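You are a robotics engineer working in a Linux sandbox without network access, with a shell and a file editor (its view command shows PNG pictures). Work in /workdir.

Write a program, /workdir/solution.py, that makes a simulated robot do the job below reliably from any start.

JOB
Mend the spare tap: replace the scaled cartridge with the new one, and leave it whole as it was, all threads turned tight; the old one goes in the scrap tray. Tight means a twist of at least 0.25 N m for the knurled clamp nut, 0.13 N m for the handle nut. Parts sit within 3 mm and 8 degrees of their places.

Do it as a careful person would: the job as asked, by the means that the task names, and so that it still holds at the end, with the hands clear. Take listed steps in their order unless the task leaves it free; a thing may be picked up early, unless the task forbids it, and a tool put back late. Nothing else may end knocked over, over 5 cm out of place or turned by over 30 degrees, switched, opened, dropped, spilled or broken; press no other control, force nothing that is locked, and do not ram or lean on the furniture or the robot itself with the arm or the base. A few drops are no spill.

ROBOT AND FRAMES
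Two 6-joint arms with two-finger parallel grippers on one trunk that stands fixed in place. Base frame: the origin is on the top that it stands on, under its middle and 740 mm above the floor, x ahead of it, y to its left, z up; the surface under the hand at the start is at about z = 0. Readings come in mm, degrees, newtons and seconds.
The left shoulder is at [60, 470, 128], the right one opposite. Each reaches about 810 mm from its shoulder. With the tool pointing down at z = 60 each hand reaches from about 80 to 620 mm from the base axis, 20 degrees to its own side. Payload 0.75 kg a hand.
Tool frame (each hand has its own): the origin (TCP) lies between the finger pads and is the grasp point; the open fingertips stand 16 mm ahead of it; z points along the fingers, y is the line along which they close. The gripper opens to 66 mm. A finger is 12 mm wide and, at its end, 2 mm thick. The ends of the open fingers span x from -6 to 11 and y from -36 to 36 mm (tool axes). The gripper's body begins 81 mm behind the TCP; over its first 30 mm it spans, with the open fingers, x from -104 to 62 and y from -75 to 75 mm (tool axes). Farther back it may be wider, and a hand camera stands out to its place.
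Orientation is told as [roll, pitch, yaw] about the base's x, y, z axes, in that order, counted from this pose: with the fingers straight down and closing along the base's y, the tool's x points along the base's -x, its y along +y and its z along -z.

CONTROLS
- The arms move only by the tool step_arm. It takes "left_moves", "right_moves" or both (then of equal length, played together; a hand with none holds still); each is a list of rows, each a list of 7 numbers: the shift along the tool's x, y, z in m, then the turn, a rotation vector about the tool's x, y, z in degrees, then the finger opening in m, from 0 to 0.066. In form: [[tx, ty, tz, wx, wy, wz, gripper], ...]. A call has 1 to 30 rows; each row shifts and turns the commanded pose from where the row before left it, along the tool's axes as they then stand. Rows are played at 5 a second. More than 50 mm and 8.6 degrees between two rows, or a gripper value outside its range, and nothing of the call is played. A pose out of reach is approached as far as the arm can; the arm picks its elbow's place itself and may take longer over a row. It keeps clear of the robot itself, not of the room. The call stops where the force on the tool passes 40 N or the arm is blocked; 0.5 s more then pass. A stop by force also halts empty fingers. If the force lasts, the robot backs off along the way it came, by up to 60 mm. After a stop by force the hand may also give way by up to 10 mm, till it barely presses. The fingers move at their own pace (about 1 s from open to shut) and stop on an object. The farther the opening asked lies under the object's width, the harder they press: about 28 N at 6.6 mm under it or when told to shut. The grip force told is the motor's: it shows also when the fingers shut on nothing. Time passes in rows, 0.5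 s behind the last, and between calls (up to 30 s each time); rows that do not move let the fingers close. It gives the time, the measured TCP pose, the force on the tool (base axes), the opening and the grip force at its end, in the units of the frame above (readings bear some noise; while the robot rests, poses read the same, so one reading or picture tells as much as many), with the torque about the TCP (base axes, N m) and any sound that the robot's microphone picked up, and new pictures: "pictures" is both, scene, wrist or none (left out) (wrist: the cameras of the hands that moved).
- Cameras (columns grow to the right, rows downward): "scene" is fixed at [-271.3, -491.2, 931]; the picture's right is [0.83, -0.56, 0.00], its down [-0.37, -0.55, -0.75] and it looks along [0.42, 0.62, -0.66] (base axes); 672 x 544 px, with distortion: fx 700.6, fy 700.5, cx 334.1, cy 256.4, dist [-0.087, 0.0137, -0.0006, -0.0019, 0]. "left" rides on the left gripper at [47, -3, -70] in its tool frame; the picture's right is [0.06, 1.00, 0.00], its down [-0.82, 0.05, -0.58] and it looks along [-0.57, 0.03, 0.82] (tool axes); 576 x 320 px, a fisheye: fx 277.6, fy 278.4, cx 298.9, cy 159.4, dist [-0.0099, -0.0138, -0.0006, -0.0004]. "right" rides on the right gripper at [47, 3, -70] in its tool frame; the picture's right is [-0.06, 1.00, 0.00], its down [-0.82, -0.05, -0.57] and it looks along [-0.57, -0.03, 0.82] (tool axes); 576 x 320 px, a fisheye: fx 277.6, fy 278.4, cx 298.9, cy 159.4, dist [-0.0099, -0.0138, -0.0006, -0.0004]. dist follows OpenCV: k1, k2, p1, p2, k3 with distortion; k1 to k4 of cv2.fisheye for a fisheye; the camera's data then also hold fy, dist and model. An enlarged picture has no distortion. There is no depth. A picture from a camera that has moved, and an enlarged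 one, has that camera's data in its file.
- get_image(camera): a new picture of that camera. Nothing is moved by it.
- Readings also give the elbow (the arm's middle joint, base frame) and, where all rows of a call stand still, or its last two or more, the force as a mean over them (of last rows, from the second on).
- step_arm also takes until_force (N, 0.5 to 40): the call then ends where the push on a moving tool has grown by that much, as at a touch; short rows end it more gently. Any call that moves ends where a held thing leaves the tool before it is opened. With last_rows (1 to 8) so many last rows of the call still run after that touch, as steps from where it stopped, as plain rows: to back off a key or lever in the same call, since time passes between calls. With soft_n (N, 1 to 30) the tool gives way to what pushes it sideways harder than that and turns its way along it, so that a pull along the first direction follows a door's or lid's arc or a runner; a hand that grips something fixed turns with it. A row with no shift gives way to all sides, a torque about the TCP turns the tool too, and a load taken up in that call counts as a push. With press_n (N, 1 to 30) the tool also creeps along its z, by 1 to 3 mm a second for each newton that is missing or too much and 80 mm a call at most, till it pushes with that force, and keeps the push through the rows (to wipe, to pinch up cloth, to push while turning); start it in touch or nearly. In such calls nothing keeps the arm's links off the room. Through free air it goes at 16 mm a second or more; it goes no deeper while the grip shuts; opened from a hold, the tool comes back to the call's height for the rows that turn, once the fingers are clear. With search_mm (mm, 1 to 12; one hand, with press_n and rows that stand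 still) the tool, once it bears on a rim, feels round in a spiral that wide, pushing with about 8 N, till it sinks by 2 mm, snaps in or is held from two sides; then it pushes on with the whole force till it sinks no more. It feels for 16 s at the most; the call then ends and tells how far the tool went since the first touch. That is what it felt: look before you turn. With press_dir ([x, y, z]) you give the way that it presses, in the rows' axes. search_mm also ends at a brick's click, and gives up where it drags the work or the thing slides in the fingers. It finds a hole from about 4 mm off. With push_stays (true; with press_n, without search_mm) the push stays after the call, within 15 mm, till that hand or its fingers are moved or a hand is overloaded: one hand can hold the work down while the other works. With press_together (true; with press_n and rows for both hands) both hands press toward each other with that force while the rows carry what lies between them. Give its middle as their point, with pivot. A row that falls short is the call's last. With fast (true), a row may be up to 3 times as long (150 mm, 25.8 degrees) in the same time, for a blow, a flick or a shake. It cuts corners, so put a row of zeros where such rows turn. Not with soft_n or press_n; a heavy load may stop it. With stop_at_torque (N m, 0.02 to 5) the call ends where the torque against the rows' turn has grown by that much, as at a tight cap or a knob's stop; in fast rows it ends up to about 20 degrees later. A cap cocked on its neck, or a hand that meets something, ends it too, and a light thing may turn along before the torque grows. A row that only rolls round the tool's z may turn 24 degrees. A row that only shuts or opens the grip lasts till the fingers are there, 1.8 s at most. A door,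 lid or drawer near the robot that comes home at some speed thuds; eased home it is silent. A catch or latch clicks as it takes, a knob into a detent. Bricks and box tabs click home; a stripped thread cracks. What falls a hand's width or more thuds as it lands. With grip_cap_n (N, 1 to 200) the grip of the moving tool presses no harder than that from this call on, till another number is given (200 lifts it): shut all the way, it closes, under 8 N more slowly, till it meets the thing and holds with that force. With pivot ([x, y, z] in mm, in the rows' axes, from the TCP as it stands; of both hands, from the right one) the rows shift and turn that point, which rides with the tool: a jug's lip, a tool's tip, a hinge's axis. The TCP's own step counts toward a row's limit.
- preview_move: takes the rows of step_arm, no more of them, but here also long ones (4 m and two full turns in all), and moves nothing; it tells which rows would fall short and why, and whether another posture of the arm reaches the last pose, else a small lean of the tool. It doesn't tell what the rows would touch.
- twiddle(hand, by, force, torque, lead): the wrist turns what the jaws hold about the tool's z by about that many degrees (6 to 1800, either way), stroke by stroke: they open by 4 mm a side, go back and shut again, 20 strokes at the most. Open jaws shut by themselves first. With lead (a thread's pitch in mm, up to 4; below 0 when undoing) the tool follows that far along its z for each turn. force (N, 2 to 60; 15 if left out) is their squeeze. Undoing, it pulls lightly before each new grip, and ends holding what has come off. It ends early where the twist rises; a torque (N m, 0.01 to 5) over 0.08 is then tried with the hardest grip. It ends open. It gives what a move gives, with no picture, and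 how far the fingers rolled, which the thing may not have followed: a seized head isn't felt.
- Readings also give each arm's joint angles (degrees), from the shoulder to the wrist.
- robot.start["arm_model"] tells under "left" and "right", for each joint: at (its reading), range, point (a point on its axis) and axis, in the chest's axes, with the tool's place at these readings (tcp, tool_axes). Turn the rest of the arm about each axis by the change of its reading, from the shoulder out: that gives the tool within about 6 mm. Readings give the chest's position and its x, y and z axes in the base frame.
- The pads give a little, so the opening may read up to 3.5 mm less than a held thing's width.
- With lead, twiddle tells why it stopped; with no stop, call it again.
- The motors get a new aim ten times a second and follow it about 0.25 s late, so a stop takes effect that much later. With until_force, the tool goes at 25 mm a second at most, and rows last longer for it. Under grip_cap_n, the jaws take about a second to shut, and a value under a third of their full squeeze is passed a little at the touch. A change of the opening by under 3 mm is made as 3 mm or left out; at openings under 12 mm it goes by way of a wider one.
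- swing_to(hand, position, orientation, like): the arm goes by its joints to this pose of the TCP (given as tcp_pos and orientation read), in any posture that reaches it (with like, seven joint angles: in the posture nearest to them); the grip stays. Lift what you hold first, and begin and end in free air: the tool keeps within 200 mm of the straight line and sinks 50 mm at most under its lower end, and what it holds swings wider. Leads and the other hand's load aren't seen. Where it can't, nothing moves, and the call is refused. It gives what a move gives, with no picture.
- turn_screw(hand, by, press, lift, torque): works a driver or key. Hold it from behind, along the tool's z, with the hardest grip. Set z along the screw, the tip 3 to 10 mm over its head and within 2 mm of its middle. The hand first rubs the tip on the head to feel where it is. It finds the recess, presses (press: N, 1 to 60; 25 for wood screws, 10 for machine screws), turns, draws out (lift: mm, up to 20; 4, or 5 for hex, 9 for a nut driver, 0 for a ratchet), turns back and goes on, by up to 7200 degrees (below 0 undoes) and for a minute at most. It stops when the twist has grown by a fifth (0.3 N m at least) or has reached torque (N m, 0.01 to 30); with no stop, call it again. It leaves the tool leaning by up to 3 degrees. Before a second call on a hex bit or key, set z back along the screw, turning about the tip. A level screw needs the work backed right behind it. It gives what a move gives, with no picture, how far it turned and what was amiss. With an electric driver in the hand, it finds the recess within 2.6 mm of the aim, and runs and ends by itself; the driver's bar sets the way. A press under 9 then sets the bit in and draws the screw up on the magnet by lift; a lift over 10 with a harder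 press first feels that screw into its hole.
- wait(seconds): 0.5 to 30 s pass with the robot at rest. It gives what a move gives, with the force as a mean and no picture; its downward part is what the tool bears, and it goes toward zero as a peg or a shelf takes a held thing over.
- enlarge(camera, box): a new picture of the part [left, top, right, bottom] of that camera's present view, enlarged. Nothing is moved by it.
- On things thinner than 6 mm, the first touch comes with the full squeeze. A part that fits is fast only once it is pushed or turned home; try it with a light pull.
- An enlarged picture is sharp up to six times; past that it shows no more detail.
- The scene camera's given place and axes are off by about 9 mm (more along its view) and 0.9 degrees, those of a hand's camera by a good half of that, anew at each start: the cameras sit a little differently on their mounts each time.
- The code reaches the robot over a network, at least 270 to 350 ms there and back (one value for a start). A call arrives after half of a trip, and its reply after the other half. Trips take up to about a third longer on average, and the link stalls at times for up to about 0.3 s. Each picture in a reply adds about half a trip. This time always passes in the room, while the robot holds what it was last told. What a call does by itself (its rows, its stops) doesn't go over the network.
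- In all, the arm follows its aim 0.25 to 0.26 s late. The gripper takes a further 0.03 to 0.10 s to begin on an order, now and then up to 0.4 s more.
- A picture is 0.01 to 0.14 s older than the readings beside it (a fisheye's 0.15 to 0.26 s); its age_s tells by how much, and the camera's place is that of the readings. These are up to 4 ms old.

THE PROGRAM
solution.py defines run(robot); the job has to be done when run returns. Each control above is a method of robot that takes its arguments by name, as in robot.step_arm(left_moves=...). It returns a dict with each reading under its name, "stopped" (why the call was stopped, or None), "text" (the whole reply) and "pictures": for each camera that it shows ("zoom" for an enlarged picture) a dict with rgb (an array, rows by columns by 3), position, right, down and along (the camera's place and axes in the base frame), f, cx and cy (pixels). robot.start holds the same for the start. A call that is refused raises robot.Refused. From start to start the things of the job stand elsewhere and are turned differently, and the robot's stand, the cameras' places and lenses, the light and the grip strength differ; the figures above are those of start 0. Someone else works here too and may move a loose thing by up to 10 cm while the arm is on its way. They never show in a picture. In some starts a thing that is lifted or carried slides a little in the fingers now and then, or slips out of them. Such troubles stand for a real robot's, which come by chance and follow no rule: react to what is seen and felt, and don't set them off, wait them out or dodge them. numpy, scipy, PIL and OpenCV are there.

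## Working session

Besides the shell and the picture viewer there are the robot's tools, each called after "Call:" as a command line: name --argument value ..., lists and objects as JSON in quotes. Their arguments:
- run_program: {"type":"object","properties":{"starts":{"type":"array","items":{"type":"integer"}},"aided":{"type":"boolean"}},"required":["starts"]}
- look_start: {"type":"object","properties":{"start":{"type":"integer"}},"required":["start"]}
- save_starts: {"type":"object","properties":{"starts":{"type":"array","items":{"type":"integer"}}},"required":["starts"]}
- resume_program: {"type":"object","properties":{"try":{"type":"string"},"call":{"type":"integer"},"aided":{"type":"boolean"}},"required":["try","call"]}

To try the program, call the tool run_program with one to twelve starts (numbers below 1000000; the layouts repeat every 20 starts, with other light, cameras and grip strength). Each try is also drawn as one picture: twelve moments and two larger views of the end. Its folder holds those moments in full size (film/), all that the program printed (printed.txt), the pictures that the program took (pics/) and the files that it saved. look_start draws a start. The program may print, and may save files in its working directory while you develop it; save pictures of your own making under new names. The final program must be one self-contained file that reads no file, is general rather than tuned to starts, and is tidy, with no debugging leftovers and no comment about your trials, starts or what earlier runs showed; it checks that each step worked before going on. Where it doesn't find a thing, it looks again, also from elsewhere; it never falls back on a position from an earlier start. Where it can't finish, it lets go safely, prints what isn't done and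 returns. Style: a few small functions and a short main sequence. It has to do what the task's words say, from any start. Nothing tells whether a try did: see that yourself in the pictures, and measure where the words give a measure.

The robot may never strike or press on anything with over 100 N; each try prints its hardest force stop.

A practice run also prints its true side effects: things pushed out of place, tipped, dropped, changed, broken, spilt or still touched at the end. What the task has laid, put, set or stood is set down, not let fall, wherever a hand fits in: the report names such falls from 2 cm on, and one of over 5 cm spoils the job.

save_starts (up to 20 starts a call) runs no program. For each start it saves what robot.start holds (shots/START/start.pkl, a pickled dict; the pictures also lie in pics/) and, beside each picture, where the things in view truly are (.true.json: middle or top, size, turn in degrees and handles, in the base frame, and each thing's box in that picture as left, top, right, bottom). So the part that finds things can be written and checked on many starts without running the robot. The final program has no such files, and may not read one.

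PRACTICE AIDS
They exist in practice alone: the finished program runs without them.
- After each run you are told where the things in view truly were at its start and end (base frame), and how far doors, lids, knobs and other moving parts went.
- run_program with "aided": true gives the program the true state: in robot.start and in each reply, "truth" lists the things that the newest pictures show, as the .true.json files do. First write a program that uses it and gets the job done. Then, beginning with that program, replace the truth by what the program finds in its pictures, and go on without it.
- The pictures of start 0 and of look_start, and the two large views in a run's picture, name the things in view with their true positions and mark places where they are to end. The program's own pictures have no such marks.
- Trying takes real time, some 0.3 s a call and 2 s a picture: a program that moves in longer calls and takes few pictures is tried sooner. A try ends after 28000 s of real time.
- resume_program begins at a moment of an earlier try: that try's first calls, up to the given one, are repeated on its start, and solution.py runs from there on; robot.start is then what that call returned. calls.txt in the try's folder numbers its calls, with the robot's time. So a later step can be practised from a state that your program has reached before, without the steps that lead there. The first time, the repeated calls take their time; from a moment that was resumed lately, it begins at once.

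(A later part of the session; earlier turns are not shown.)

```bash
cd /workdir; cat dev/c1_geometry.py dev/c2_arm.py
```

```text
import contextlib
import functools
import itertools

import cv2
import numpy as np
from numpy.linalg import inv, norm
from scipy.optimize import least_squares
from scipy.spatial.transform import Rotation


class Trouble(Exception):
    """A step did not work."""


# ---------------------------------------------------------------- geometry (mm, degrees)

DOWN = np.diag([-1.0, 1.0, -1.0, 1.0])


def frame(x=0.0, y=0.0, z=0.0, rx=0.0, ry=0.0, rz=0.0):
    """The 4 x 4 pose with this shift and this rotation vector."""
    pose = np.eye(4)
    pose[:3, :3] = cv2.Rodrigues(np.radians([rx, ry, rz]))[0]
    pose[:3, 3] = x, y, z
    return pose


def raised(pose, height):
    return frame(z=height) @ pose


def numbers(pose):
    """The shift and the rotation vector of a pose."""
    return np.r_[pose[:3, 3], Rotation.from_matrix(pose[:3, :3]).as_rotvec(degrees=True)]


def difference(pose, other):
    """The shift and the rotation vector that lead from the other pose to this one, in the base's axes."""
    return np.r_[pose[:3, 3] - other[:3, 3], numbers(pose @ inv(other))[3:]]


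def from_axes(axes, origin):
    pose = np.eye(4)
    pose[:3, :3] = Rotation.from_matrix(np.array(axes, float).T).as_matrix()
    pose[:3, 3] = origin
    return pose


def apply(pose, points):
    return np.asarray(points, float) @ pose[:3, :3].T + pose[:3, 3]


def bearing(vector):
    return np.degrees(np.arctan2(vector[1], vector[0]))


def direction(angle):
    return np.array([np.cos(np.radians(angle)), np.sin(np.radians(angle))])


def heading(pose):
    return wrap(bearing(pose[:2, 1]) - 90)


def lean(pose):
    return np.degrees(np.arccos(min(1.0, abs(pose[2, 2]))))


def wrap(angle, period=360.0):
    return (angle + period / 2) % period - period / 2


def hanging(x, y, z, yaw=0.0, pitch=0.0):
    """The tool pose with the fingers down, or pitched toward the bearing yaw, which the hand camera faces."""
    return frame(x, y, z, rz=yaw) @ DOWN @ frame(ry=-pitch)


class View:
    """A picture of the hand camera (a fisheye, or an enlargement without distortion) and the camera's pose."""

    def __init__(self, picture, pose=None, joints=None):
        self.rgb, self.lens, self.joints = picture.get("rgb"), picture, joints
        self.pose = from_axes([picture[k] for k in ("right", "down", "along")], picture["position"]) if pose is None else pose
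        self.focal = np.array([picture["f"], picture.get("fy", picture["f"])])
        self.centre = np.array([picture["cx"], picture["cy"]])

    def project(self, points, pose=None):
        local = apply(inv(self.pose if pose is None else pose), points)
        flat, depth = local[..., :2], local[..., 2:]
        if "dist" in self.lens:
            off = norm(flat, axis=-1, keepdims=True) + 1e-9
            angle = np.arctan2(off, depth)
            flat = flat / off * angle * np.polyval([*self.lens["dist"][::-1], 1], np.minimum(angle, 1.5) ** 2)
        else:
            flat = flat / np.maximum(depth, 1e-3)
        return flat * self.focal + self.centre

    def scale(self, place):
        """Pixels per mm at the origin of a pose."""
        return self.focal[0] / norm(place[:3, 3] - self.pose[:3, 3])

    def sights(self, pixels):
        """The directions of pixels in the camera's own axes."""
        flat = ((np.asarray(pixels, float) - self.centre) / self.focal).reshape(-1, 1, 2)
        if "dist" in self.lens:
            flat = cv2.fisheye.undistortPoints(flat, np.eye(3), np.array(self.lens["dist"], float))
        return np.c_[flat[:, 0], np.ones(len(flat))]

    def on_level(self, pixels, z):
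        return meet_level(self.pose, self.sights(pixels), z)

    def plan(self, corner, size, z, step):
        """The picture as a plan of the level z; rows run along y."""
        x, y = np.meshgrid(corner[0] + step * np.arange(size[0]), corner[1] + step * np.arange(size[1]))
        pixels = self.project(np.dstack([x, y, np.full(x.shape, float(z))])).astype(np.float32)
        return cv2.remap(self.rgb, pixels[..., 0], pixels[..., 1], cv2.INTER_CUBIC)


def meet_level(camera, sights, z):
    rays = sights @ camera[:3, :3].T
    return camera[:3, 3] + rays * ((z - camera[2, 3]) / rays[:, 2:])



# ---------------------------------------------------------------- the arm

JOINTS = [0, 1, 3, 4, 5, 6]
SAG = np.array([0, -0.7, -1.1, 0, 0.55, 0])              # aim minus angle, under the arm's own weight
FRICTION = np.array([0.12, 0.36, 0.3, 0.08, 0.1, 0.15])  # how far a joint trails its aim
POSTURE = np.array([(-40, 140), (-46, 70), (18, 180), (-100, 100), (8, 180)])   # the angles that keep the hand in front
STOWED = (300, -470, 325)
OPEN = 66.0
TIPS = 16.0
SLACK = 14.0    # how much wider than a part the fingers open


def read_pose(reply, hand):
    pose = frame(*reply[f"{hand}_tcp_pos"])
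    pose[:3, :3] = Rotation.from_euler("xyz", reply[f"{hand}_orientation"], degrees=True).as_matrix()
    return pose @ DOWN


def stow_right_arm(robot):
    """Takes the right hand, which is not needed, out of the left one's way."""
    way = apply(inv(read_pose(robot.wait(seconds=0.5), "right")), STOWED)
    reply = robot.step_arm(right_moves=[[*(way / 20000).tolist(), 0, 0, 0, OPEN / 1000]] * 20)
    if norm(np.subtract(reply["right_tcp_pos"], STOWED)) > 80:
        raise Trouble("the right arm is in the way")


class Arm:
    """The left arm, steered by its true pose: the readings, corrected by joint offsets that are found on the spot."""

    def __init__(self, robot):
        self.robot = robot
        model = robot.start["arm_model"]["left"]
        chest = from_axes(robot.start["chest axes"], robot.start["chest position"])
        self.home = np.array(model["at"])[JOINTS]
        self.limits = np.array(model["range"], float)[JOINTS]
        self.limits[:5] = np.clip(self.limits[:5], POSTURE[:, :1], POSTURE[:, 1:])
        self.points = apply(chest, np.array(model["point"])[JOINTS])
        self.axes = np.array(model["axis"])[JOINTS] @ chest[:3, :3].T
        self.axes /= norm(self.axes, axis=1, keepdims=True)
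        self.tool = chest @ from_axes(model["tool_axes"], model["tcp"])
        self.shoulder = self.points[0, :2]
        self.offsets = np.zeros(6)
        self.elbow_limit = 508.0    # in y: farther out, the elbow may meet the side wall
        self.opening = OPEN
        self.note(robot.start)
        self.aim = self.joints + SAG
        self.anchor()
        self.lens = {key: value for key, value in robot.start["pictures"]["left"].items() if key != "rgb"}
        self.mount = inv(self.pose) @ View(self.lens).pose

    def forward(self, joints):
        """The tool pose at these joint angles, its change per degree of each, and the elbow's place."""
        chain, points, axes = np.eye(4), [], []
        for point, axis, angle in zip(self.points, self.axes, joints - self.home):
            points.append(apply(chain, point))
            axes.append(chain[:3, :3] @ axis)
            turn = frame(0, 0, 0, *axis * angle)
            turn[:3, 3] = point - turn[:3, :3] @ point
            chain = chain @ turn
        pose = chain @ self.tool
        return pose, np.c_[np.radians(np.cross(axes, pose[:3, 3] - points)), axes].T, points[2]

    def inverse(self, goal, joints):
        for _ in range(40):
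            pose, slopes, _ = self.forward(joints)
            miss = difference(goal, pose)
            if norm(miss) < 0.005:
                return joints
            step = np.linalg.lstsq(slopes, miss, rcond=1e-4)[0]
            joints = joints + step / max(1.0, abs(step).max() / 25)
        raise Trouble("a pose is out of reach")

    def solve(self, goal, margin=0.0):
        """The joint readings at which the tool truly has this pose, so many degrees inside their limits."""
        waist = -self.outward(goal)
        joints = self.inverse(goal, np.array([waist, 0, 100, 0, 80, waist + heading(goal)])) - self.offsets
        joints[5] = wrap(joints[5])
        if (joints != joints.clip(*(self.limits + [margin, -margin]).T)).any():
            raise Trouble("a pose is out of reach")
        return joints

    def elbow_room(self, joints):
        return self.elbow_limit - self.forward(joints)[2][1]

    def reaches(self, goal):
        try:
            return self.elbow_room(self.solve(goal, margin=4.0)) > 6
        except Trouble:
            return False

    def outward(self, pose):
        """The bearing of a place from the shoulder."""
        return bearing(pose[:2, 3] - self.shoulder)

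    def note(self, reply):
        self.joints = self.inverse(read_pose(reply, "left"), np.array(reply["left_joint angles"], float)[JOINTS])
        self.width = float(reply["left_grip_width"])
        self.force, self.moment = np.array(reply["left_contact_force"]), np.array(reply["left_moment"])
        self.reply = reply

    def pose_at(self, joints):
        return self.forward(joints + self.offsets)[0]

    @property
    def pose(self):
        return self.pose_at(self.joints)

    @property
    def planned(self):
        return self.pose_at(self.plan)

    def anchor(self):
        """Plans the next way from where the arm has truly got to."""
        self.plan = self.joints
        self.aim = self.joints + SAG + np.clip(self.aim - self.joints - SAG, -FRICTION, FRICTION)

    def send(self, rows, rest, **options):
        """Plays rows, and some more that stand still."""
        rows = rows + [[0, 0, 0, 0, 0, 0, self.opening / 1000]] * rest
        for first in range(0, len(rows), 30):
            self.note(self.robot.step_arm(left_moves=rows[first:first + 30], **options))
            if self.reply["stopped"] or "would meet" in self.reply["text"]:
                self.aim = self.joints + SAG
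                self.anchor()
                raise Trouble(f"the arm was stopped ({self.reply['stopped'] or 'it would meet the robot'})")

    def row(self, joints, after):
        step = numbers(inv(self.forward(joints)[0]) @ self.forward(after)[0])
        return [*(step[:3] / 1000).tolist(), *step[3:].tolist(), self.opening / 1000]

    def play(self, aims, rest=1):
        """Runs through these joint aims, with a row for each, or more where one would be too long."""
        rows = []
        for aim in aims:
            way = difference(self.forward(aim)[0], self.forward(self.aim)[0])
            stages = np.linspace(self.aim, aim, int(max(norm(way[:3]) / 45, norm(way[3:]) / 8)) + 2)
            rows += map(self.row, stages, stages[1:])
            self.aim = aim
        self.send(rows, rest)

    def clears_base(self, first, last):
        """Asks the robot whether it lets the hand come as near to its own body as these poses are."""
        if norm(last[:2, 3] - self.shoulder) > 280:
            return True
        stages = [*np.linspace(self.aim, self.solve(first) + SAG, 12), self.solve(last) + SAG + [0, 0.8, 0.8, 0, 0, 0]]
        return "would meet" not in self.robot.preview_move(left_moves=list(map(self.row, stages, stages[1:])))["text"]

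    def line(self, goal, pace):
        """Joint angles along the way to a pose, about pace mm apart; it bends round the shoulder, to keep the elbow in."""
        start, turn = self.planned, self.solve(goal) - self.plan
        ends = np.array([[norm(pose[:2, 3] - self.shoulder), self.outward(pose), pose[2, 3]] for pose in (start, goal)])
        swing = abs(turn[5] - turn[0]) + abs(turn[3]) + abs(turn[1] + turn[2] + turn[4])
        count = int(max(norm(goal[:3, 3] - start[:3, 3]) / pace, swing / 6.5)) + 1
        for share in np.arange(1, count + 1) / count:
            joints = self.plan + share * turn + self.offsets
            pose = self.forward(joints)[0]
            radius, angle, z = ends[0] + share * (ends[1] - ends[0])
            for bend in range(0, 150, 3):
                pose[:3, 3] = *self.shoulder + (radius + bend) * direction(angle), z
                joints = self.inverse(pose, joints)
                if self.elbow_room(joints - self.offsets) > 0:
                    break
            yield joints - self.offsets

    def glide(self, goal, pace=30.0, rest=1):
        """Carries the plan on to a pose, with each joint's aim led by its friction."""
        lead, last, aims = self.aim - self.plan - SAG, self.plan, []
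        for self.plan in list(self.line(goal, pace)):
            moving = abs(self.plan - last) > 0.04
            lead = np.where(moving, FRICTION * np.sign(self.plan - last), lead)
            last = np.where(moving, self.plan, last)
            aims.append(self.plan + SAG + lead)
        self.play(aims, rest)

    def move(self, goal, pace=30.0, rest=1):
        """Goes to a pose through free air."""
        self.anchor()
        self.glide(goal, pace, rest)

    def travel(self, goal, height, pace=30.0):
        """Goes up to a height, across, and down to a pose."""
        way = difference(goal, self.pose)
        if norm(way[:2]) > 15 or norm(way[3:]) > 20:
            if self.pose[2, 3] < height - 5:
                self.move(self.within_reach(frame(z=height - self.pose[2, 3]) @ self.pose), pace / 2)
            if goal[2, 3] < height - 5:
                self.move(self.within_reach(frame(z=height - goal[2, 3]) @ goal), pace)
        self.move(goal, pace / 2 if goal[2, 3] < 150 else pace, rest=2)

    def within_reach(self, pose):
        """The pose, shifted toward the shoulder or away from it as far as it takes, and if need be with the wrist eased."""
        yaw = heading(pose) + np.clip(wrap(self.outward(pose) - heading(pose)), -10, 10)
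        righting = numbers(inv(pose) @ hanging(*pose[:3, 3], yaw))
        for share, shift in itertools.product((0, 0.5, 1), sorted(range(-200, 130, 10), key=abs)):
            shifted = frame(*shift * direction(self.outward(pose))) @ pose @ frame(*share * righting)
            if self.reaches(shifted):
                return shifted
        raise Trouble("a pose is out of reach")

    def settle(self, goal, point, within=0.35, pace=12.0):
        """Goes to a pose, then shakes the sticking wrist loose till a point of the tool stands right over its goal, or touches."""
        self.move(goal, pace)
        for attempt in range(30):
            miss = difference(self.pose @ point, goal @ point)
            if self.force[2] > 12 or norm(self.force[:2]) > 20:
                break
            if abs(miss[2]) > 1.0 + attempt / 30 or norm(miss[:2]) > 2.5 or norm(miss[3:5]) > 0.7 or abs(miss[5]) > 0.8:
                self.move(goal, pace)
            elif norm(miss[:2]) > within * (1 + attempt / 20):
                self.kick(-miss[:2], point, 0.6)
            else:
                break
        self.anchor()

    def kick(self, shift, point, share=1.0):
        """Shifts a point of the tool sideways by the two wrist joints, with a jerk that breaks their friction."""
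        here = self.pose @ point
        slopes = np.array([difference(self.pose_at(self.joints + step) @ point, here)[:2] for step in np.eye(6)[3:5]]).T
        step = np.r_[0, 0, 0, np.linalg.solve(slopes, shift), 0]
        step[abs(step) < 0.06] = 0
        self.plan = self.plan + share * step
        self.play([self.aim + share * step + 0.4 * np.sign(step), self.aim + share * step], rest=0)

    def stir(self, radius):
        """Circles and twists the aim a little, so that a part which bears on a rim slips in."""
        centre, angles = self.forward(self.aim)[0], np.arange(45, 721, 45)
        self.play([self.inverse(frame(*radius * np.sin(np.radians(angle / 4)) * direction(angle)) @ centre
                                @ frame(rz=5 * np.sin(np.radians(angle / 2))), self.aim) for angle in angles])

    def roll(self, angle, rise=0.0):
        """Turns the last joint alone, anticlockwise from above, while the tool follows a thread."""
        count = int(abs(angle) / 20) + 1
        row = [0, 0, -rise / count / 1000, 0, 0, -angle / count, self.opening / 1000]
        change = np.linalg.solve(self.forward(self.joints)[1], [0, 0, rise, 0, 0, 0]) + [0, 0, 0, 0, 0, angle]
        self.plan, self.aim = self.plan + change, self.aim + change
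        self.send([row] * count, rest=4)

    def grip(self, opening, force=200):
        self.opening = float(np.clip(opening, 0, OPEN))
        self.send([], rest=2, grip_cap_n=force)

    def look(self):
        picture = self.robot.get_image(camera="left")["pictures"]["left"]
        return View(picture, self.pose @ self.mount, self.joints)

    def zoom(self, box):
        picture = self.robot.enlarge(camera="left", box=[int(round(edge)) for edge in box])["pictures"]["zoom"]
        return View(picture, self.pose @ self.mount, self.joints)

    def zoom_on(self, points, margin=14):
        """An enlarged picture of these points."""
        pixels = View(self.lens, self.pose @ self.mount).project(points.reshape(-1, 3))
        half = np.clip(np.ptp(pixels, axis=0).max() / 2 + margin, 48, 159)
        middle = np.clip((pixels.min(axis=0) + pixels.max(axis=0)) / 2, half, [576 - half, 320 - half])
        return self.zoom([*middle - half, *middle + half])
```

```bash
cd /workdir; cat dev/c5_parts.py dev/c6_tap.py dev/c6a_room.py
```

```text
# ---------------------------------------------------------------- the parts of the tap

PINCH, TIP = frame(z=TIPS - 3), frame(x=3.3, z=TIPS)
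ALL_ROUND = range(0, 360, 15)
PITCHES = (0, 15, -15, 25, -25, 35, -35, 50, -40, 70, -70, 90, -90, 115, -110, 140, -130, 160, -155, 180)


def bar(half_width, near, far, z):
    return [(-half_width, near, z), (-half_width, far, z), (half_width, far, z), (half_width, near, z)]


def square(half_width, near, far, z):
    return bar(half_width, near, far, z) + [(-half_width, near, z)]


class Part(Shape):
    """A part, with its origin under its foot.

    seat and mouth: how high the foot is on the tap when home, and when it first meets its guide.
    tips and yaw: how far above the foot, and from which side, the fingertips take it to fit it.
    spot: where its middle waits, and its yaw there, in the tap's frame.
    thread: its pitch, its length and the twist that makes it tight.
    tilts: the turns about x and y with which it can rest on the table, upright first.
    stances: those with which it is set down, if they differ; from the slanted ones it tips upright when let go.
    juts: blocks round what may stand in the fingers' way.
    pose is where it was last known to be, and held its pose in the tool's frame while it is in the fingers.
    """

    steep, askew = 0.55, 0.17    # how far the tool must point down, and the line between the fingers may be off the level

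    def __init__(self, name, shape, seat, mouth, tips, spot, yaw=90, thread=None, tilts=((0, 0), (0, 90), (0, 180)), stances=(), juts=()):
        super().__init__(*shape)
        self.name, self.seat, self.mouth, self.tips, self.spot, self.thread = name, seat, mouth, tips, spot, thread
        self.width = self.girth = 2 * max(radius for radius, foot, top in self.barrels if foot < tips < top)
        self.loose = thread[1] if thread else 0
        self.grasp = hanging(0, 0, tips + TIPS, yaw)
        self.juts, self.blocks = list(juts), [((0, 0, 0), (0, 0, top + 2), radius) for radius, _, top in self.barrels] + list(juts)
        self.points = np.concatenate([self.round(np.array([0, 0, 900])), circle(self.radius, 0), *map(polyline, self.key)])[:, 0]
        self.middle = frame(*(self.points.min(axis=0) + self.points.max(axis=0)) / 2)
        self.over = self.middle @ frame(ry=180) @ inv(self.middle)
        self.rests, self.stances = ([self.lying(frame(rx=rx) @ frame(ry=ry)) for rx, ry in group] for group in (tilts, stances or tilts))
        self.pose = self.held = None

    def lying(self, turned):
        """The pose, turned like this one, in which the part touches the table with its middle over the origin."""
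        pose = frame(*-(turned @ self.middle)[:3, 3]) @ turned
        return raised(pose, -apply(pose, self.points)[:, 2].min())

    def span(self, _):
        """How wide the part is between the fingers at a grasp."""
        return self.girth

    def leaning(self, yaw, pitch):
        """A grasp with the fingers leaning from the part's axis toward the bearing yaw."""
        return hanging(0, 0, self.tips + 3, yaw, pitch) @ frame(x=-3 * abs(np.sin(np.radians(pitch))), z=3 - TIPS)

    def turned(self, pose, grasp, turns):
        """The pairs (pose, grasp) in which a grasp is turned about the part's axis; a round part has no yaw of its own."""
        return [(pose, frame(rz=turn) @ grasp) if self.key else (pose @ frame(rz=turn), grasp) for turn in turns]

    def ways(self, pose):
        """All pairs (pose, grasp) by which the part might be taken."""
        return [way for pitch in PITCHES for way in self.turned(pose, self.leaning(0, pitch), ALL_ROUND)]

    def allows(self, tool):
        """Tells whether a tool pose points down enough to take the part or set it down."""
        return bool(-tool[2, 2] > self.steep and abs(tool[2, 1]) < self.askew)

    def carried(self, _, grasp):
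        """What a grasp of the part in some pose becomes once the part is lifted."""
        return grasp

    def best_stance(self, pose, grasp):
        """How upright, from -1 to 1, the part can be set down if it is taken so."""
        return max([rest[2, 2] for rest in self.stances if self.allows(rest @ self.carried(pose, grasp))], default=-1)


class Handle(Part):
    """The handle. To be turned upright, it is let hang by its lever, stood on its hub's rim and let tip."""

    steep, askew = 0.28, 0.85

    def span(self, grasp):
        hub, lever = (self.girth, 18) if abs(grasp[0, 1]) + abs(grasp[1, 1]) > 0.5 else (22, 9)
        return hub if grasp[1, 3] < 40 else lever

    def ways(self, pose):
        """Besides round the hub, the fingers may close on the lever's end or on the hub's faces."""
        levers = [frame(y=72, z=14.7, ry=face) @ hanging(0, 0, 0, -90, pitch) @ frame(x=-3, z=3 - TIPS - 0.08 * pitch)
                  for face in (0, 90, 180, 270) for pitch in (0, 25)]
        faces = [frame(z=11, ry=face) @ hanging(0, 0, 0, yaw, pitch) @ frame(x=-3, z=6 - TIPS)
                 for face in (90, 270) for yaw in (-90, 90) for pitch in (0, 25, -25)]
        return super().ways(pose) + [(pose, grasp) for grasp in levers + faces]

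    def carried(self, pose, grasp):
        droop = 68 - np.degrees(np.arcsin(pose[2, 1]))
        return grasp @ PINCH @ frame(ry=-droop) @ inv(PINCH) if grasp[1, 3] > 40 and pose[2, 2] < 0.5 else grasp

    def best_stance(self, pose, grasp):
        best = super().best_stance(pose, grasp)
        return best if best > 0.5 else -1

    def keyed(self, eye):
        """The outline of the lever's face that is turned to the eye; from below, of the hub's socket too."""
        if abs(eye[0]) > abs(eye[2]):
            return polyline([(7 * np.sign(eye[0]), y, z) for y, z in ((18, 11.5), (84, 11.5), (84, 18.3), (18, 18.3))])
        return super().keyed(eye) if eye[2] > 0 else np.r_[polyline(bar(8, 18, 83.7, 10.3)), polyline(square(4.6, -4.6, 4.6, 0), 0.2)]

    def skin(self):
        """Evenly spread points of the surface, from the middle, and their normals."""
        pairs = [(rim + (0, 0, z), rim / 17) for rim in circle(17, 0)[::4, 0] for z in (4, 11, 18)]
        for side in (-1, 1):
            pairs += [((x, y, 11 + 11 * side), (0, 0, side)) for x, y in np.mgrid[-13.5:14:5.4, -13.5:14:5.4].T.reshape(-1, 2) if x * x + y * y < 256]
            pairs += [((x, y, 15 + 4.5 * side), (0, 0, side)) for x in (-5, 0, 5) for y in range(21, 84, 6)]
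            pairs += [((7.7 * side, y, z), (side, 0, 0)) for z in (13, 17) for y in range(21, 84, 6)]
        points, normals = np.array(pairs, float).transpose(1, 0, 2)
        return points - self.middle[:3, 3], normals


LUG = [bar(3.4, 15, 19, 31.1)] + [[(x, 19, 21), (x, 19, 31.1)] for x in (-3.4, 3.4)]
STEM = [square(4.2, -4.2, 4.2, 68.7)] + [[(x, y, 49.4), (x, y, 68.7)] for x in (-4.2, 4.2) for y in (-4.2, 4.2)]
CARTRIDGE = [(14.8, 1.2, 31.1), (10.4, 31.1, 47.4), (2.5, 68.7, 80.8)], [(9, 49.4), (1.4, 82)], LUG + STEM
HANDLE_NUT = Part("handle nut", ([(10.8, 0, 10.9), (10.55, 10.9, 15.9)], [(8.6, 18), (2.5, 0)]), 165.3, 174, 6.5, (12, 290, -90),
                  thread=(1.0, 3.2, 0.13))
HANDLE = Handle("handle", ([(17, 0, 21)], [(16, 22), (2.7, 22)], [bar(7.7, 19, 82, 19)]), 143.3, 160.7, 7, (-205, 25, -40),
                tilts=((-8, 0), (-6, 90), (-6, -90), (-2, 180)),
                stances=((-8, 0), (20, 0), (32, 0), (44, 0), (56, 0), (-6, 90), (-6, -90), (-2, 180)),
                juts=[((-7.7, 17, 9), (7.7, 84, 21), 0), ((0, 0, 0), (0, 0, 22), 17)])
DOME = Part("dome cover", ([(27.25, 0, 47.7)], [(23.75, 51.2), (11.8, 51.2), (25, 0)]), 92, 128, 26, (48, 330, -90))
RING = Part("stop ring", ([(16.9, 0, 10.3)], [(11.1, 10.3), (11.1, 0)]), 127.4, 141, 3.5, (-18, 246, -90), tilts=[(0, 0)])
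CLAMP_NUT = Part("clamp nut", ([(23.7, 0, 20.3)], [(22.7, 21.3), (11, 21.3), (20.3, 0)]), 106.2, 124, 9, (-135, 15, -15),
                 thread=(1.5, 5.1, 0.25), stances=((0, 0), (0, 45), (0, -45), (0, 90), (0, 180)))
OLD, NEW = (Part(name, CARTRIDGE, 92, 117, 35.5, (-125, -50, 0), yaw=-90, tilts=((0, 0), (0, 90)),
                 juts=[((0, 0, 0), (0, 0, 31), 14.8)])
            for name in ("old cartridge", "new cartridge"))
COVERS = (HANDLE_NUT, HANDLE, DOME, RING, CLAMP_NUT)
PARTS = (*COVERS, OLD, NEW)
WHOLE_TAP = Shape([(27.25, 92, 139.7), (17, 143.3, 164.3), (10.8, 165.3, 181.2)], [(23.75, 143.2), (16, 165.3), (8.6, 183.3)],
                  [bar(7.7, 19, 82, 162.3)])
TAP_ON_SLAB = Shape(WHOLE_TAP.barrels, WHOLE_TAP.rims, WHOLE_TAP.key + [square(70, -80, 120, SLAB_TOP)])


# ---------------------------------------------------------------- finding the tap

FINGER = ([(12.42, 11.46, -5), (8.29, 1.94, 16)], [(8.29, -0.11, 16), (-1.65, -0.11, 16), (-12.56, 2.96, -15)])


def overlooking(place, height, yaw):
    """The tool pose from which the hand camera has a free view of a place on the table."""
    return hanging(*place - direction(yaw) * (0.33 * height - 22), height, yaw)


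def look_down(arm, place):
    arm.travel(arm.within_reach(overlooking(place, 270, arm.outward(frame(*place)))), 270)
    return arm.look()


def fit_mount(arm):
    """Corrects the camera's mount by the outline of the open fingers; tells whether that worked."""
    view = arm.zoom([175, 55, 435, 315])
    view.pose = arm.mount
    finger = np.concatenate([polyline(chain) for chain in FINGER]) + [0, arm.width / 2, 0]
    fingers, share = fit_outline([view], lambda _: np.concatenate([finger, finger * [1, -1, 1]]), np.eye(4), np.eye(4),
                                 [10, 10, 10, 0, 0, 0], [4, 4, 4, 0.3, 0.3, 0.6])
    if share > 0.6:
        arm.mount = inv(fingers) @ arm.mount
    return share > 0.6


def find_slab(arm):
    for place in ((280, 220), (280, 400), (280, 40), (430, 220), (130, 150)):
        middle = Slab(place).middle(look_down(arm, np.array(place, float)))
        if middle is not None:
            return Slab(middle).middle(look_down(arm, middle))


def circle_round(arm, middle):
    """Views of a place from many sides, heights and leans."""
    for yaw, height, pitch in ((0, 290, 0), (50, 245, -12), (100, 285, 8), (75, 240, 0), (20, 240, 10),
                               (-20, 250, -15), (-60, 290, -5), (-100, 245, 0), (-130, 270, -12)):
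        back = 40 + np.tan(np.radians(pitch)) * (height - 60)
        arm.move(arm.within_reach(hanging(*middle - direction(yaw) * back, height, yaw, pitch)), rest=2)
        yield arm.look()


class Tap:
    """The tap's pose: the origin on the table under its axis, y along the spout. Its slab keeps it up to date.

    survey holds views of the table round it as it was at first, tray the place of the scrap tray,
    strays the spots where something unknown was felt, tried the tool poses at which the part in work could not be taken,
    and grey the warmth that colourless things have in the pictures.
    """

    def __init__(self, arm):
        self.arm, self.drift, self.tray = arm, np.eye(4), None
        self.survey, self.strays, self.tried = [], [], []
        middle = find_slab(arm)
        if middle is None:
            raise Trouble("the tap was not found")
        if not fit_mount(arm):
            raise Trouble("the fingers were not seen")
        self.slab, views = Slab(middle), list(circle_round(arm, middle))
        self.slab.calibrate(arm, views)
        speckles = self.slab.points(list(self.slab.patches))
        self.grey = np.median([sample(warmth(view), view.project(speckles[None])) for view in views])
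        guess = frame(*speckles[:, :2].mean(axis=0))
        self.on_slab, rough = TAP_ON_SLAB.fit(views, guess, guess @ frame(z=140), [70, 70, 0, 0, 0, 180], [5, 5, 1, 0.1, 0.1, 5])
        views = [self.close_up(yaw) for yaw in (-90, 0, 90)]
        self.on_slab, share = WHOLE_TAP.fit(views, self.on_slab, self.on_slab @ frame(z=140), [2, 2, 0, 0, 0, 0],
                                            [3, 3, 1, 0.02, 0.02, 0.05])
        if rough < 0.45 or share < 0.3:
            raise Trouble("the tap was not recognised")
        arm.elbow_limit = max(arm.elbow_limit, self.pose[1, 3] + 340)

    @property
    def pose(self):
        return self.drift @ self.on_slab

    def bears(self, part):
        """Tells whether a part is known to be upright on the tap's axis."""
        return part.held is None and part.pose is not None and norm((part.pose - self.pose)[:2, 3]) < 12 and part.pose[2, 2] > 0.95

    def off_slab(self, points):
        """How far points lie outside the slab's rim in the plan; below 0 inside."""
        return (abs(apply(inv(self.pose), points)[..., :2] - [0, 20]) - [70, 100]).max(axis=-1)

    def close_up(self, yaw):
        self.arm.move(self.pose @ hanging(0, 0, 225, yaw), rest=2)
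        self.sight()
        view = self.arm.zoom_on(apply(self.pose, np.concatenate([circle(28, 110), circle(30, 183)])))
        view.pose = inv(self.drift) @ view.pose
        return view

    def sight(self):
        """Takes the tap's pose anew from where the hand is."""
        view = self.arm.look()
        for locate in (self.slab.locate, self.slab.locate_far):
            before, camera = self.pose, locate(view.lens, inv(self.drift) @ view.pose)
            if camera is not None:
                self.drift = view.pose @ inv(camera)
                if norm(difference(self.pose, before)) < 15:
                    return self.pose
                break
        raise Trouble("the tap is not where it was")


# ---------------------------------------------------------------- room for the hand

# A block is two corners of a box and a radius that is added round it in the plan.
FIXTURES = (((-900, -900, -90), (900, 900, 0), 0), ((-70, -80, 0), (70, 120, SLAB_TOP), 0),      # table, slab
            ((0, 0, 0), (0, 0, 117), 25), ((0, 0, 0), (0, 150, 105), 11),                        # body, spout
            ((-900, 420, 0), (900, 900, 900), 0))                                                # side wall
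MAST = (((0, 0, 0), (0, 0, 150), 55), ((0, 0, 0), (0, 0, 900), 35))
PEDESTAL = (((0, 0, 0), (0, 0, 190), 68),)
TRAY, STRAY = ((0, 0, 0), (0, 0, 22), 70), ((0, 0, 0), (0, 0, 20), 15)
SPARE_SPOTS = [(-150, -20), (-210, 0), (-130, 40), (-130, -80), (-200, -70), (-270, 20), (-60, -150), (0, -150), (60, -160), (40, 210)]
SHORT = frame(z=-50)


def near_mast(pose, margin=0):
    return norm(pose[:2, 3]) < 166 + margin


@functools.lru_cache
def hand_points(shut, opened):
    """Points on the fingers at these two openings, and on the gripper's body, camera and wrist."""
    fingers = [(3 + x * (5 + 0.3 * back), side * y, TIPS - back) for back in (0, 7, 15, 25, 40, 65)
               for x in (-1, 0, 1) for side in (-1, 1) for y in (shut / 2, opened / 2 + 2 + 0.45 * back)]
    grids = (np.mgrid[-104:62:9j, -75:75:8j, -161:-81:3j], np.mgrid[30:62:2j, -20:20:3j, -80:-60:2j],
             np.mgrid[-40:40:3j, -40:40:3j, -290:-200:3j])
    return np.concatenate([fingers] + [grid.reshape(3, -1).T for grid in grids])


def obstacles(tap, but=None):
    """Poses and blocks of all that is known to stand near, but for one part; the table comes first."""
    things = [(tap.pose, FIXTURES), (np.eye(4), MAST), (frame(*tap.arm.shoulder), PEDESTAL), (tap.tray, [TRAY]),
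              *((pose, [STRAY]) for pose in tap.strays), *((part.pose, part.blocks) for part in PARTS if part is not but)]
    return [(pose, block) for pose, blocks in things if pose is not None for block in blocks]


def gaps(points, blocks):
    """How far each point is from the nearest block."""
    def gap(local, low, high, radius):
        out = local - local.clip(low, high)
        return np.hypot(np.maximum(norm(out[:, :2], axis=1) - radius, 0), out[:, 2])
    return np.min([gap(apply(inv(pose), points), *block) for pose, block in blocks], axis=0)


def clearance(tap, tool, points, blocks):
    """The room that these points of the hand have at a tool pose, from 0 to 2.5; under 1 is tight."""
    x, _, z = apply(inv(tap.pose) @ tool, points).T
    toward_leaflet = (x - 0.58 * z).max() - 100
    return min(2.5, 2.5 - toward_leaflet / 55, (gaps(apply(tool, points), blocks) / (2.3 - 0.08 * points[:, 2])).min())


def room(tap, part, pose, grasp):
    """The hand's room at a grasp of a part with this pose."""
    tool, span = pose @ grasp, part.span(grasp)
    if not part.allows(tool):
        return 0.0
    juts = [(pose, block) for block in part.juts if gaps(apply(tool, [(3, 0, TIPS - 3)]), [(pose, block)]) > 3]
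    return clearance(tap, tool, hand_points(span, span + SLACK), obstacles(tap, part) + juts)


def open_to(arm, tap, tool):
    """Tells whether the arm can come to a tool pose and leave it upward, and has not been there in vain."""
    untried = all(norm(difference(tool, tried)) > 9 for tried in tap.tried)
    return untried and all(arm.reaches(pose) for pose in (tool, tool @ SHORT, raised(tool, 40))) and arm.clears_base(tool @ SHORT, tool)


def usable(arm, tap, part, ways, least=1.0):
    """Those of these pairs (a pose of the part, a grasp) that the hand can take, the roomiest and most upright first."""
    scored = [(room(tap, part, pose, grasp), pose, grasp) for pose, grasp in ways]
    for space, pose, grasp in sorted(scored, key=lambda way: round(lean(way[1] @ way[2]) / 60 - way[0], 1)):
        if space >= least and open_to(arm, tap, pose @ grasp):
            yield pose, grasp


def places_for(arm, tap, part, grasp, rest):
    """Poses in which a part can be rested from this grasp: upright on its own spot, else on spare ones."""
    others = obstacles(tap, part)[1:]
    spots = [part.spot, part.spot[:2]] * (rest is part.stances[0]) + SPARE_SPOTS
    for x, y, *yaw in [spot for spot in spots if part.allows(rest @ grasp) and not near_mast(tap.pose @ frame(*spot[:2]), 6)]:
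        poses = [tap.pose @ frame(x, y, rz=turn) @ rest for turn in yaw or ALL_ROUND]
        for pose, _ in usable(arm, tap, part, [(pose, grasp) for pose in poses if gaps(apply(pose, part.points[::8]), others).min() > 12]):
            yield pose


def resting_place(arm, tap, part, grasp):
    """The pose in which to set down a part that is held so, or None: upright if possible, else so that it can be taken better."""
    for rest in part.stances:
        for place in places_for(arm, tap, part, grasp, rest):
            ways = (way for way in part.ways(place) if part.best_stance(*way) > rest[2, 2] + 0.3)
            if rest[2, 2] > 0.5 or any(usable(arm, tap, part, ways, 1.1)):
                return place


def way_up(arm, tap, part, wanted):
    """A pose and grasp for taking a resting part, and whether it is the wanted grasp or one to set it down better; or None."""
    for least in (1.0, 0.3):
        for turns in () if wanted is None else ([0], (15, -15) if part.key else ALL_ROUND):
            for pose, grasp in usable(arm, tap, part, part.turned(part.pose, wanted, turns), least):
                return pose, grasp, True
        ways = sorted(usable(arm, tap, part, part.ways(part.pose), least), key=lambda way: -round(part.best_stance(*way), 1))
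        places = [(resting_place(arm, tap, part, part.carried(*way)), way) for way in ways[:10]]
        for _, way in sorted([pair for pair in places if pair[0] is not None], key=lambda pair: -round(pair[0][2, 2], 1)):
            return *way, False


def way_out(arm, tap, part):
    """For drawing a part into the open: the tool pose with the shut fingertips on its middle, and the shift that frees it best."""
    points, middle, others = apply(part.pose, part.points), (part.pose @ part.middle)[:3, 3], obstacles(tap, part)
    higher = [(pose, block) for pose, block in others if pose[2, 3] + block[1][2] > points[:, 2].min() + 8]
    shifts = [frame(*45 * direction(angle)) for angle in ALL_ROUND]
    shifts.sort(key=lambda shift: -sum(gaps(points + share * shift[:3, 3], higher).min() for share in (0.2, 0.5, 1)))
    off = norm(points[:, :2] - middle[:2], axis=1)
    top = points[off < off.min() + 5, 2].max()
    for shift, pitch, yaw in itertools.product(shifts[:5], (0, 25, 45), ALL_ROUND):
        tool = hanging(*middle[:2], top, yaw, pitch) @ inv(TIP)
        if all(clearance(tap, pose, hand_points(0, 0), others) >= 1 and open_to(arm, tap, pose) for pose in (tool, shift @ tool)):
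            return tool, shift
    raise Trouble(f"the {part.name} lies where the hand cannot take it")
```

```bash
cd /workdir; cat dev/c7_hand.py dev/c9_job.py
```

```text
# ---------------------------------------------------------------- handling a part

CARRY = 225.0
STROKE = 320.0


def picture_of(arm, part, pose):
    return arm.zoom_on(apply(pose, part.points), margin=22)


def holds(arm, part):
    return arm.opening == 0 and abs(arm.width + 1 - part.width) < 2.5


def check_hold(arm, part):
    if not holds(arm, part):
        raise Trouble(f"the {part.name} is not in the fingers")


def close_on(arm, part, pose, grasp):
    """Takes a part that has this pose, with the tool at grasp in the part's frame."""
    arm.settle(pose @ grasp, PINCH, pace=7)
    part.held, part.width = inv(grasp), part.span(grasp)
    arm.grip(0)
    check_hold(arm, part)


def inspect(arm, part):
    """Measures how the part lies in the fingers; tells whether it has slid."""
    check_hold(arm, part)
    guess = arm.pose @ part.held
    views = [picture_of(arm, part, guess)]
    pose, share = None, 0
    for spans in ([6, 0, 12, 0, 9, 10], [10, 0, 18, 0, 35, 45]):
        if share <= 0.45:
            fit = part.fit(views, guess, arm.pose @ PINCH, spans, [3, 0.3, 3, 0.5, 5, 5])
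            pose, share = fit if fit[1] > share + 0.03 else (pose, share)
    if share < 0.35:
        raise Trouble(f"the {part.name} was not recognised in the fingers")
    part.held = inv(arm.pose) @ pose
    return norm(difference(pose, guess) / [0.6, 0.6, 1.5, 2, 2, 4]) > 1


def loosen(arm):
    """Pulls lightly at what the fingers hold; tells whether it came along."""
    arm.anchor()
    start = arm.planned
    for height in np.arange(1.3, 16, 1.3):
        arm.glide(raised(start, height))
        if arm.force[2] < -14:
            break
        if arm.pose[2, 3] > start[2, 3] + 3:
            return True
    arm.glide(start)
    return False


def sink(arm, point, z, push=10.0):
    """Lowers a point of the tool in short steps till something bears the push or snaps; gives its height above z."""
    while True:
        gap = (arm.pose @ point)[2, 3] - z
        lag = arm.pose[2, 3] - arm.planned[2, 3]
        if arm.force[2] > push or lag > 22 or gap < -4 or "snap" in arm.reply["text"]:
            return gap
        arm.glide(raised(arm.planned, -2.0 if gap > 3 else -1.2))


def release(arm, part):
    if part.held is not None:
        part.pose, part.held = arm.pose @ part.held, None
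    arm.grip(part.width + SLACK)


def let_go(arm, part):
    """Takes the load off a part that stands, and opens the fingers."""
    arm.glide(raised(arm.planned, np.clip((arm.force[2] - 5) / 6, 0, 5)))
    release(arm, part)


def withdraw(arm, distance):
    arm.move(arm.within_reach(arm.pose @ frame(z=-distance)), 10)
    arm.grip(OPEN)


def hold_over(arm, part, pose):
    arm.travel(raised(pose, 40) @ inv(part.held), CARRY)
    inspect(arm, part)


def set_down(arm, tap, part, pose):
    """Rests the part, which is held over its place, on the table or in the tray."""
    arm.settle(raised(pose, 8) @ inv(part.held), part.held, within=1.5, pace=7)
    if sink(arm, part.held, pose[2, 3]) > 2:
        inspect(arm, part)
    if (arm.pose @ part.held)[2, 3] > pose[2, 3] + 8:
        tap.strays.append(pose)
        raise Trouble(f"the {part.name} could not be set down")
    let_go(arm, part)
    withdraw(arm, 50)


def park(arm, tap, part):
    """Sets the held part down on a free spot: upright if the grasp allows it, at worst just as it hangs."""
    for _ in range(3):
        grasp = inv(part.held)
        pose = resting_place(arm, tap, part, grasp)
        if pose is None:
            pose = next(places_for(arm, tap, part, grasp, part.lying(DOWN @ part.held)), None)
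        if pose is None:
            raise Trouble(f"there is no free spot for the {part.name}")
        hold_over(arm, part, pose)
        if norm(difference(inv(part.held), grasp)[3:]) < 8:
            break
    set_down(arm, tap, part, pose)
    if not any(np.isclose(pose[2, 2], rest[2, 2], atol=0.02) for rest in part.rests):
        part.pose = search(arm, tap, part)


# ---------------------------------------------------------------- work on the tap

def seen_on_tap(arm, tap, part):
    """The pose of a part on the tap's axis, seated or not, or None if it isn't there."""
    arm.travel(tap.pose @ hanging(0, 0, 215, 90), CARRY)
    play = (part.mouth - part.seat) / 2
    guess = tap.sight() @ frame(z=part.seat + play)
    pose, share = part.fit([picture_of(arm, part, guess)], guess, guess, [1, 1, play + 3, 0, 0, 30], [1, 1, 4, 1, 1, 3])
    return pose if share > (0.6 if part in (DOME, CLAMP_NUT) else 0.45) else None


def above_seat(tap, part):
    return (inv(tap.pose) @ part.pose)[2, 3] - part.seat


def take_off(arm, tap, part, grasp):
    """Takes a part off the tap, unscrewing it if it is a nut."""
    height = part.seat + above_seat(tap, part)
    arm.travel(tap.pose @ hanging(0, 0, min(height + part.tips + 60, CARRY), heading(grasp)), CARRY)
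    if part.thread:
        unscrew(arm, tap, part)
    else:
        pose = tap.sight() @ frame(z=height, rz=heading(inv(tap.pose) @ part.pose))
        if lean(grasp) > 5:
            arm.move(arm.within_reach(raised(pose, 45) @ grasp))
        close_on(arm, part, pose, grasp)
        if not loosen(arm):
            raise Trouble(f"the {part.name} does not come off")
    arm.move(raised(arm.pose, min(30, CARRY - arm.pose[2, 3])), 6)
    arm.move(arm.within_reach(raised(arm.pose, CARRY - arm.pose[2, 3])), 6)
    check_hold(arm, part)


def begin_stroke(arm, tap, nut, height, turn):
    """Takes a nut that is so high above its seat, with the wrist free to turn it by a stroke, anticlockwise if turn is 1."""
    yaw = arm.outward(tap.pose) - turn * STROKE / 2
    arm.roll(-turn * STROKE / 2 - arm.joints[5] - arm.offsets[5])
    close_on(arm, nut, tap.sight() @ frame(z=nut.seat + height, rz=yaw - heading(tap.pose @ nut.grasp)), nut.grasp)


def unscrew(arm, tap, nut):
    pitch, length, _ = nut.thread
    rise, start = pitch * STROKE / 360, above_seat(tap, nut)
    for height in start + rise * np.arange(9):
        begin_stroke(arm, tap, nut, min(height, max(start, length)), 1)
        arm.roll(STROKE, rise)
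        if height + rise > length and loosen(arm):
            return
        release(arm, nut)
    raise Trouble(f"the {nut.name} does not come off")


def align(arm, tap, part, z, within):
    """Holds the part over the tap's axis with its foot at z, anew if it has slid in the fingers meanwhile."""
    for _ in range(3):
        arm.settle(tap.sight() @ frame(z=z) @ inv(part.held), part.held, within, pace=6)
        if not inspect(arm, part):
            return


def put_on(arm, tap, part):
    """Lowers the held part into its place on the tap; a nut comes to rest on its thread."""
    over = 126 if part is NEW else 180
    arm.travel(tap.pose @ frame(z=over + 8) @ inv(part.held), CARRY)
    inspect(arm, part)
    if part.mouth + 10 < over:
        align(arm, tap, part, over, 0.8)
    align(arm, tap, part, part.mouth + 2, 0.4)
    rest = tap.pose[2, 3] + part.seat + part.loose
    for radius in (1, 1.5, 2, 2.5, 3, 3):
        sink(arm, part.held, rest)
        inspect(arm, part)
        if (arm.pose @ part.held)[2, 3] < rest + 2.5:
            return let_go(arm, part)
        arm.stir(radius)
    raise Trouble(f"the {part.name} does not go on")


def press_home(arm, tap, part):
    """Presses on a part's top with the fingertips till it snaps in."""
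    top = part.seat + part.height
    withdraw(arm, top + 25 - arm.pose[2, 3])
    arm.grip(34)
    arm.settle(tap.sight() @ hanging(0, 0, top + 5, 90) @ inv(TIP), TIP, 0.8)
    sink(arm, TIP, tap.pose[2, 3] + top, 30)


def screw_on(arm, tap, nut, free_strokes):
    """Runs a nut down its thread, after the free strokes in ever shorter steps as the twist grows, till it is well past tight."""
    pitch, length, tight = nut.thread
    turned = twist = firm = 0
    for end in STROKE * np.arange(1, 7):
        begin_stroke(arm, tap, nut, max(0, length - pitch * turned / 360), -1)
        arm.glide(raised(arm.planned, -1.0))
        while turned < end and firm < 8 and twist < 1.5 * tight + 0.08:
            step = min(end - turned, STROKE if end <= free_strokes * STROKE else np.interp(twist, [0.08, 0.2], [15, 2]))
            arm.roll(-step, -pitch * step / 360)
            turned, twist = turned + step, arm.moment[2]
            firm += twist > tight + 0.06
        release(arm, nut)
        if firm == 8 or twist >= 1.5 * tight + 0.08:
            return
    raise Trouble(f"the {nut.name} does not come tight")


# ---------------------------------------------------------------- the job

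def remove(arm, tap, part):
    """Takes a part off the tap, where it sits or hangs, and stands it on the table."""
    if part.pose[2, 3] > 80:
        (take_off if tap.bears(part) else pick_up)(arm, tap, part, part.grasp)
        park(arm, tap, part)


def in_tray(tap, part):
    return norm((part.pose @ part.middle - tap.tray)[:2, 3]) < 35


def scrap(arm, tap, part):
    """Takes the old cartridge out and stands it in the scrap tray, leaning the hand the more the farther that is."""
    def standing():
        return tap.tray @ frame(rz=arm.outward(tap.tray) - heading(inv(part.held)))
    if tap.tray is None:
        find_tray(arm, tap)
    if in_tray(tap, part):
        return
    pitch = np.clip((norm(tap.tray[:2, 3] - arm.shoulder) - 520) / 3.5, 20, 45)
    (take_off if tap.bears(part) else pick_up)(arm, tap, part, part.leaning(-60, pitch))
    short = frame(*-(3.5 * pitch - 10) * direction(arm.outward(tap.tray)), 100)
    arm.travel(arm.within_reach(short @ standing() @ inv(part.held)), CARRY)
    tap.tray = tray_place(arm.look())
    if tap.tray is None:
        raise Trouble("the scrap tray is not where it was")
    pose = standing()
    hold_over(arm, part, pose)
    set_down(arm, tap, part, pose)
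    find_tray(arm, tap)
    if not in_tray(tap, part):
        raise Trouble(f"the {part.name} is not in the tray")


def refit(arm, tap, part):
    """Puts a part on the tap, makes it fast and checks that it is home."""
    if tap.bears(part) and above_seat(tap, part) > part.loose + 3:
        remove(arm, tap, part)
    fresh = not tap.bears(part)
    if fresh:
        pick_up(arm, tap, part, part.grasp)
        put_on(arm, tap, part)
    if part.thread:
        screw_on(arm, tap, part, 3 if fresh else 0)
    if part is DOME:
        press_home(arm, tap, part)
    withdraw(arm, 215 - arm.pose[2, 3])
    pose = seen_on_tap(arm, tap, part)
    if pose is not None:
        part.pose = pose
    if pose is None or above_seat(tap, part) > 3:
        raise Trouble(f"the {part.name} is not home")


def empty_hand(arm, tap, part):
    """Raises the hand after a mishap. A part that it holds and that comes along is parked; tells whether it was."""
    kept = holds(arm, part) and loosen(arm)
    if not kept:
        release(arm, part)
    arm.move(arm.within_reach(raised(arm.pose, max(0, CARRY - arm.pose[2, 3]))), 8)
    if kept:
        park(arm, tap, part)
    arm.grip(OPEN)
    return kept


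def attempt(step, arm, tap, part):
    """Does a step; after a mishap it finds the part again and starts the step anew. Tells whether it got done."""
    for tries in range(6):
        try:
            if tries and not empty_hand(arm, tap, part):
                part.pose = search(arm, tap, part)
            step(arm, tap, part)
            return True
        except (Trouble, arm.robot.Refused) as trouble:
            print(f"Mishap: {trouble}.")
    return False


def find_tap(arm):
    """Finds the tap, calibrates the arm on it and surveys the table; gives the tap or None."""
    for _ in range(3):
        try:
            stow_right_arm(arm.robot)
            tap = Tap(arm)
            survey(arm, tap)
            return tap
        except (Trouble, arm.robot.Refused) as trouble:
            print(f"Mishap: {trouble}.")


def stand_clear(arm, tap, part):
    """Puts down what the hand may still hold, and raises it."""
    with contextlib.suppress(Trouble, arm.robot.Refused):
        empty_hand(arm, tap, part)
    with contextlib.suppress(Trouble, arm.robot.Refused):
        arm.move(arm.within_reach(raised(arm.pose, 310 - arm.pose[2, 3])))


def run(robot):
    steps = [(remove, part) for part in COVERS] + [(scrap, OLD)] + [(refit, part) for part in (NEW, *COVERS[::-1])]
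    arm = Arm(robot)
    tap = find_tap(arm)
    while tap and steps and attempt(steps[0][0], arm, tap, steps[0][1]):
        steps.pop(0)
    if tap:
        stand_clear(arm, tap, steps[0][1] if steps else HANDLE_NUT)
    print("Not done: " + ", ".join(f"{step.__name__} the {part.name}" for step, part in steps) + "." if steps else "Done.")
```

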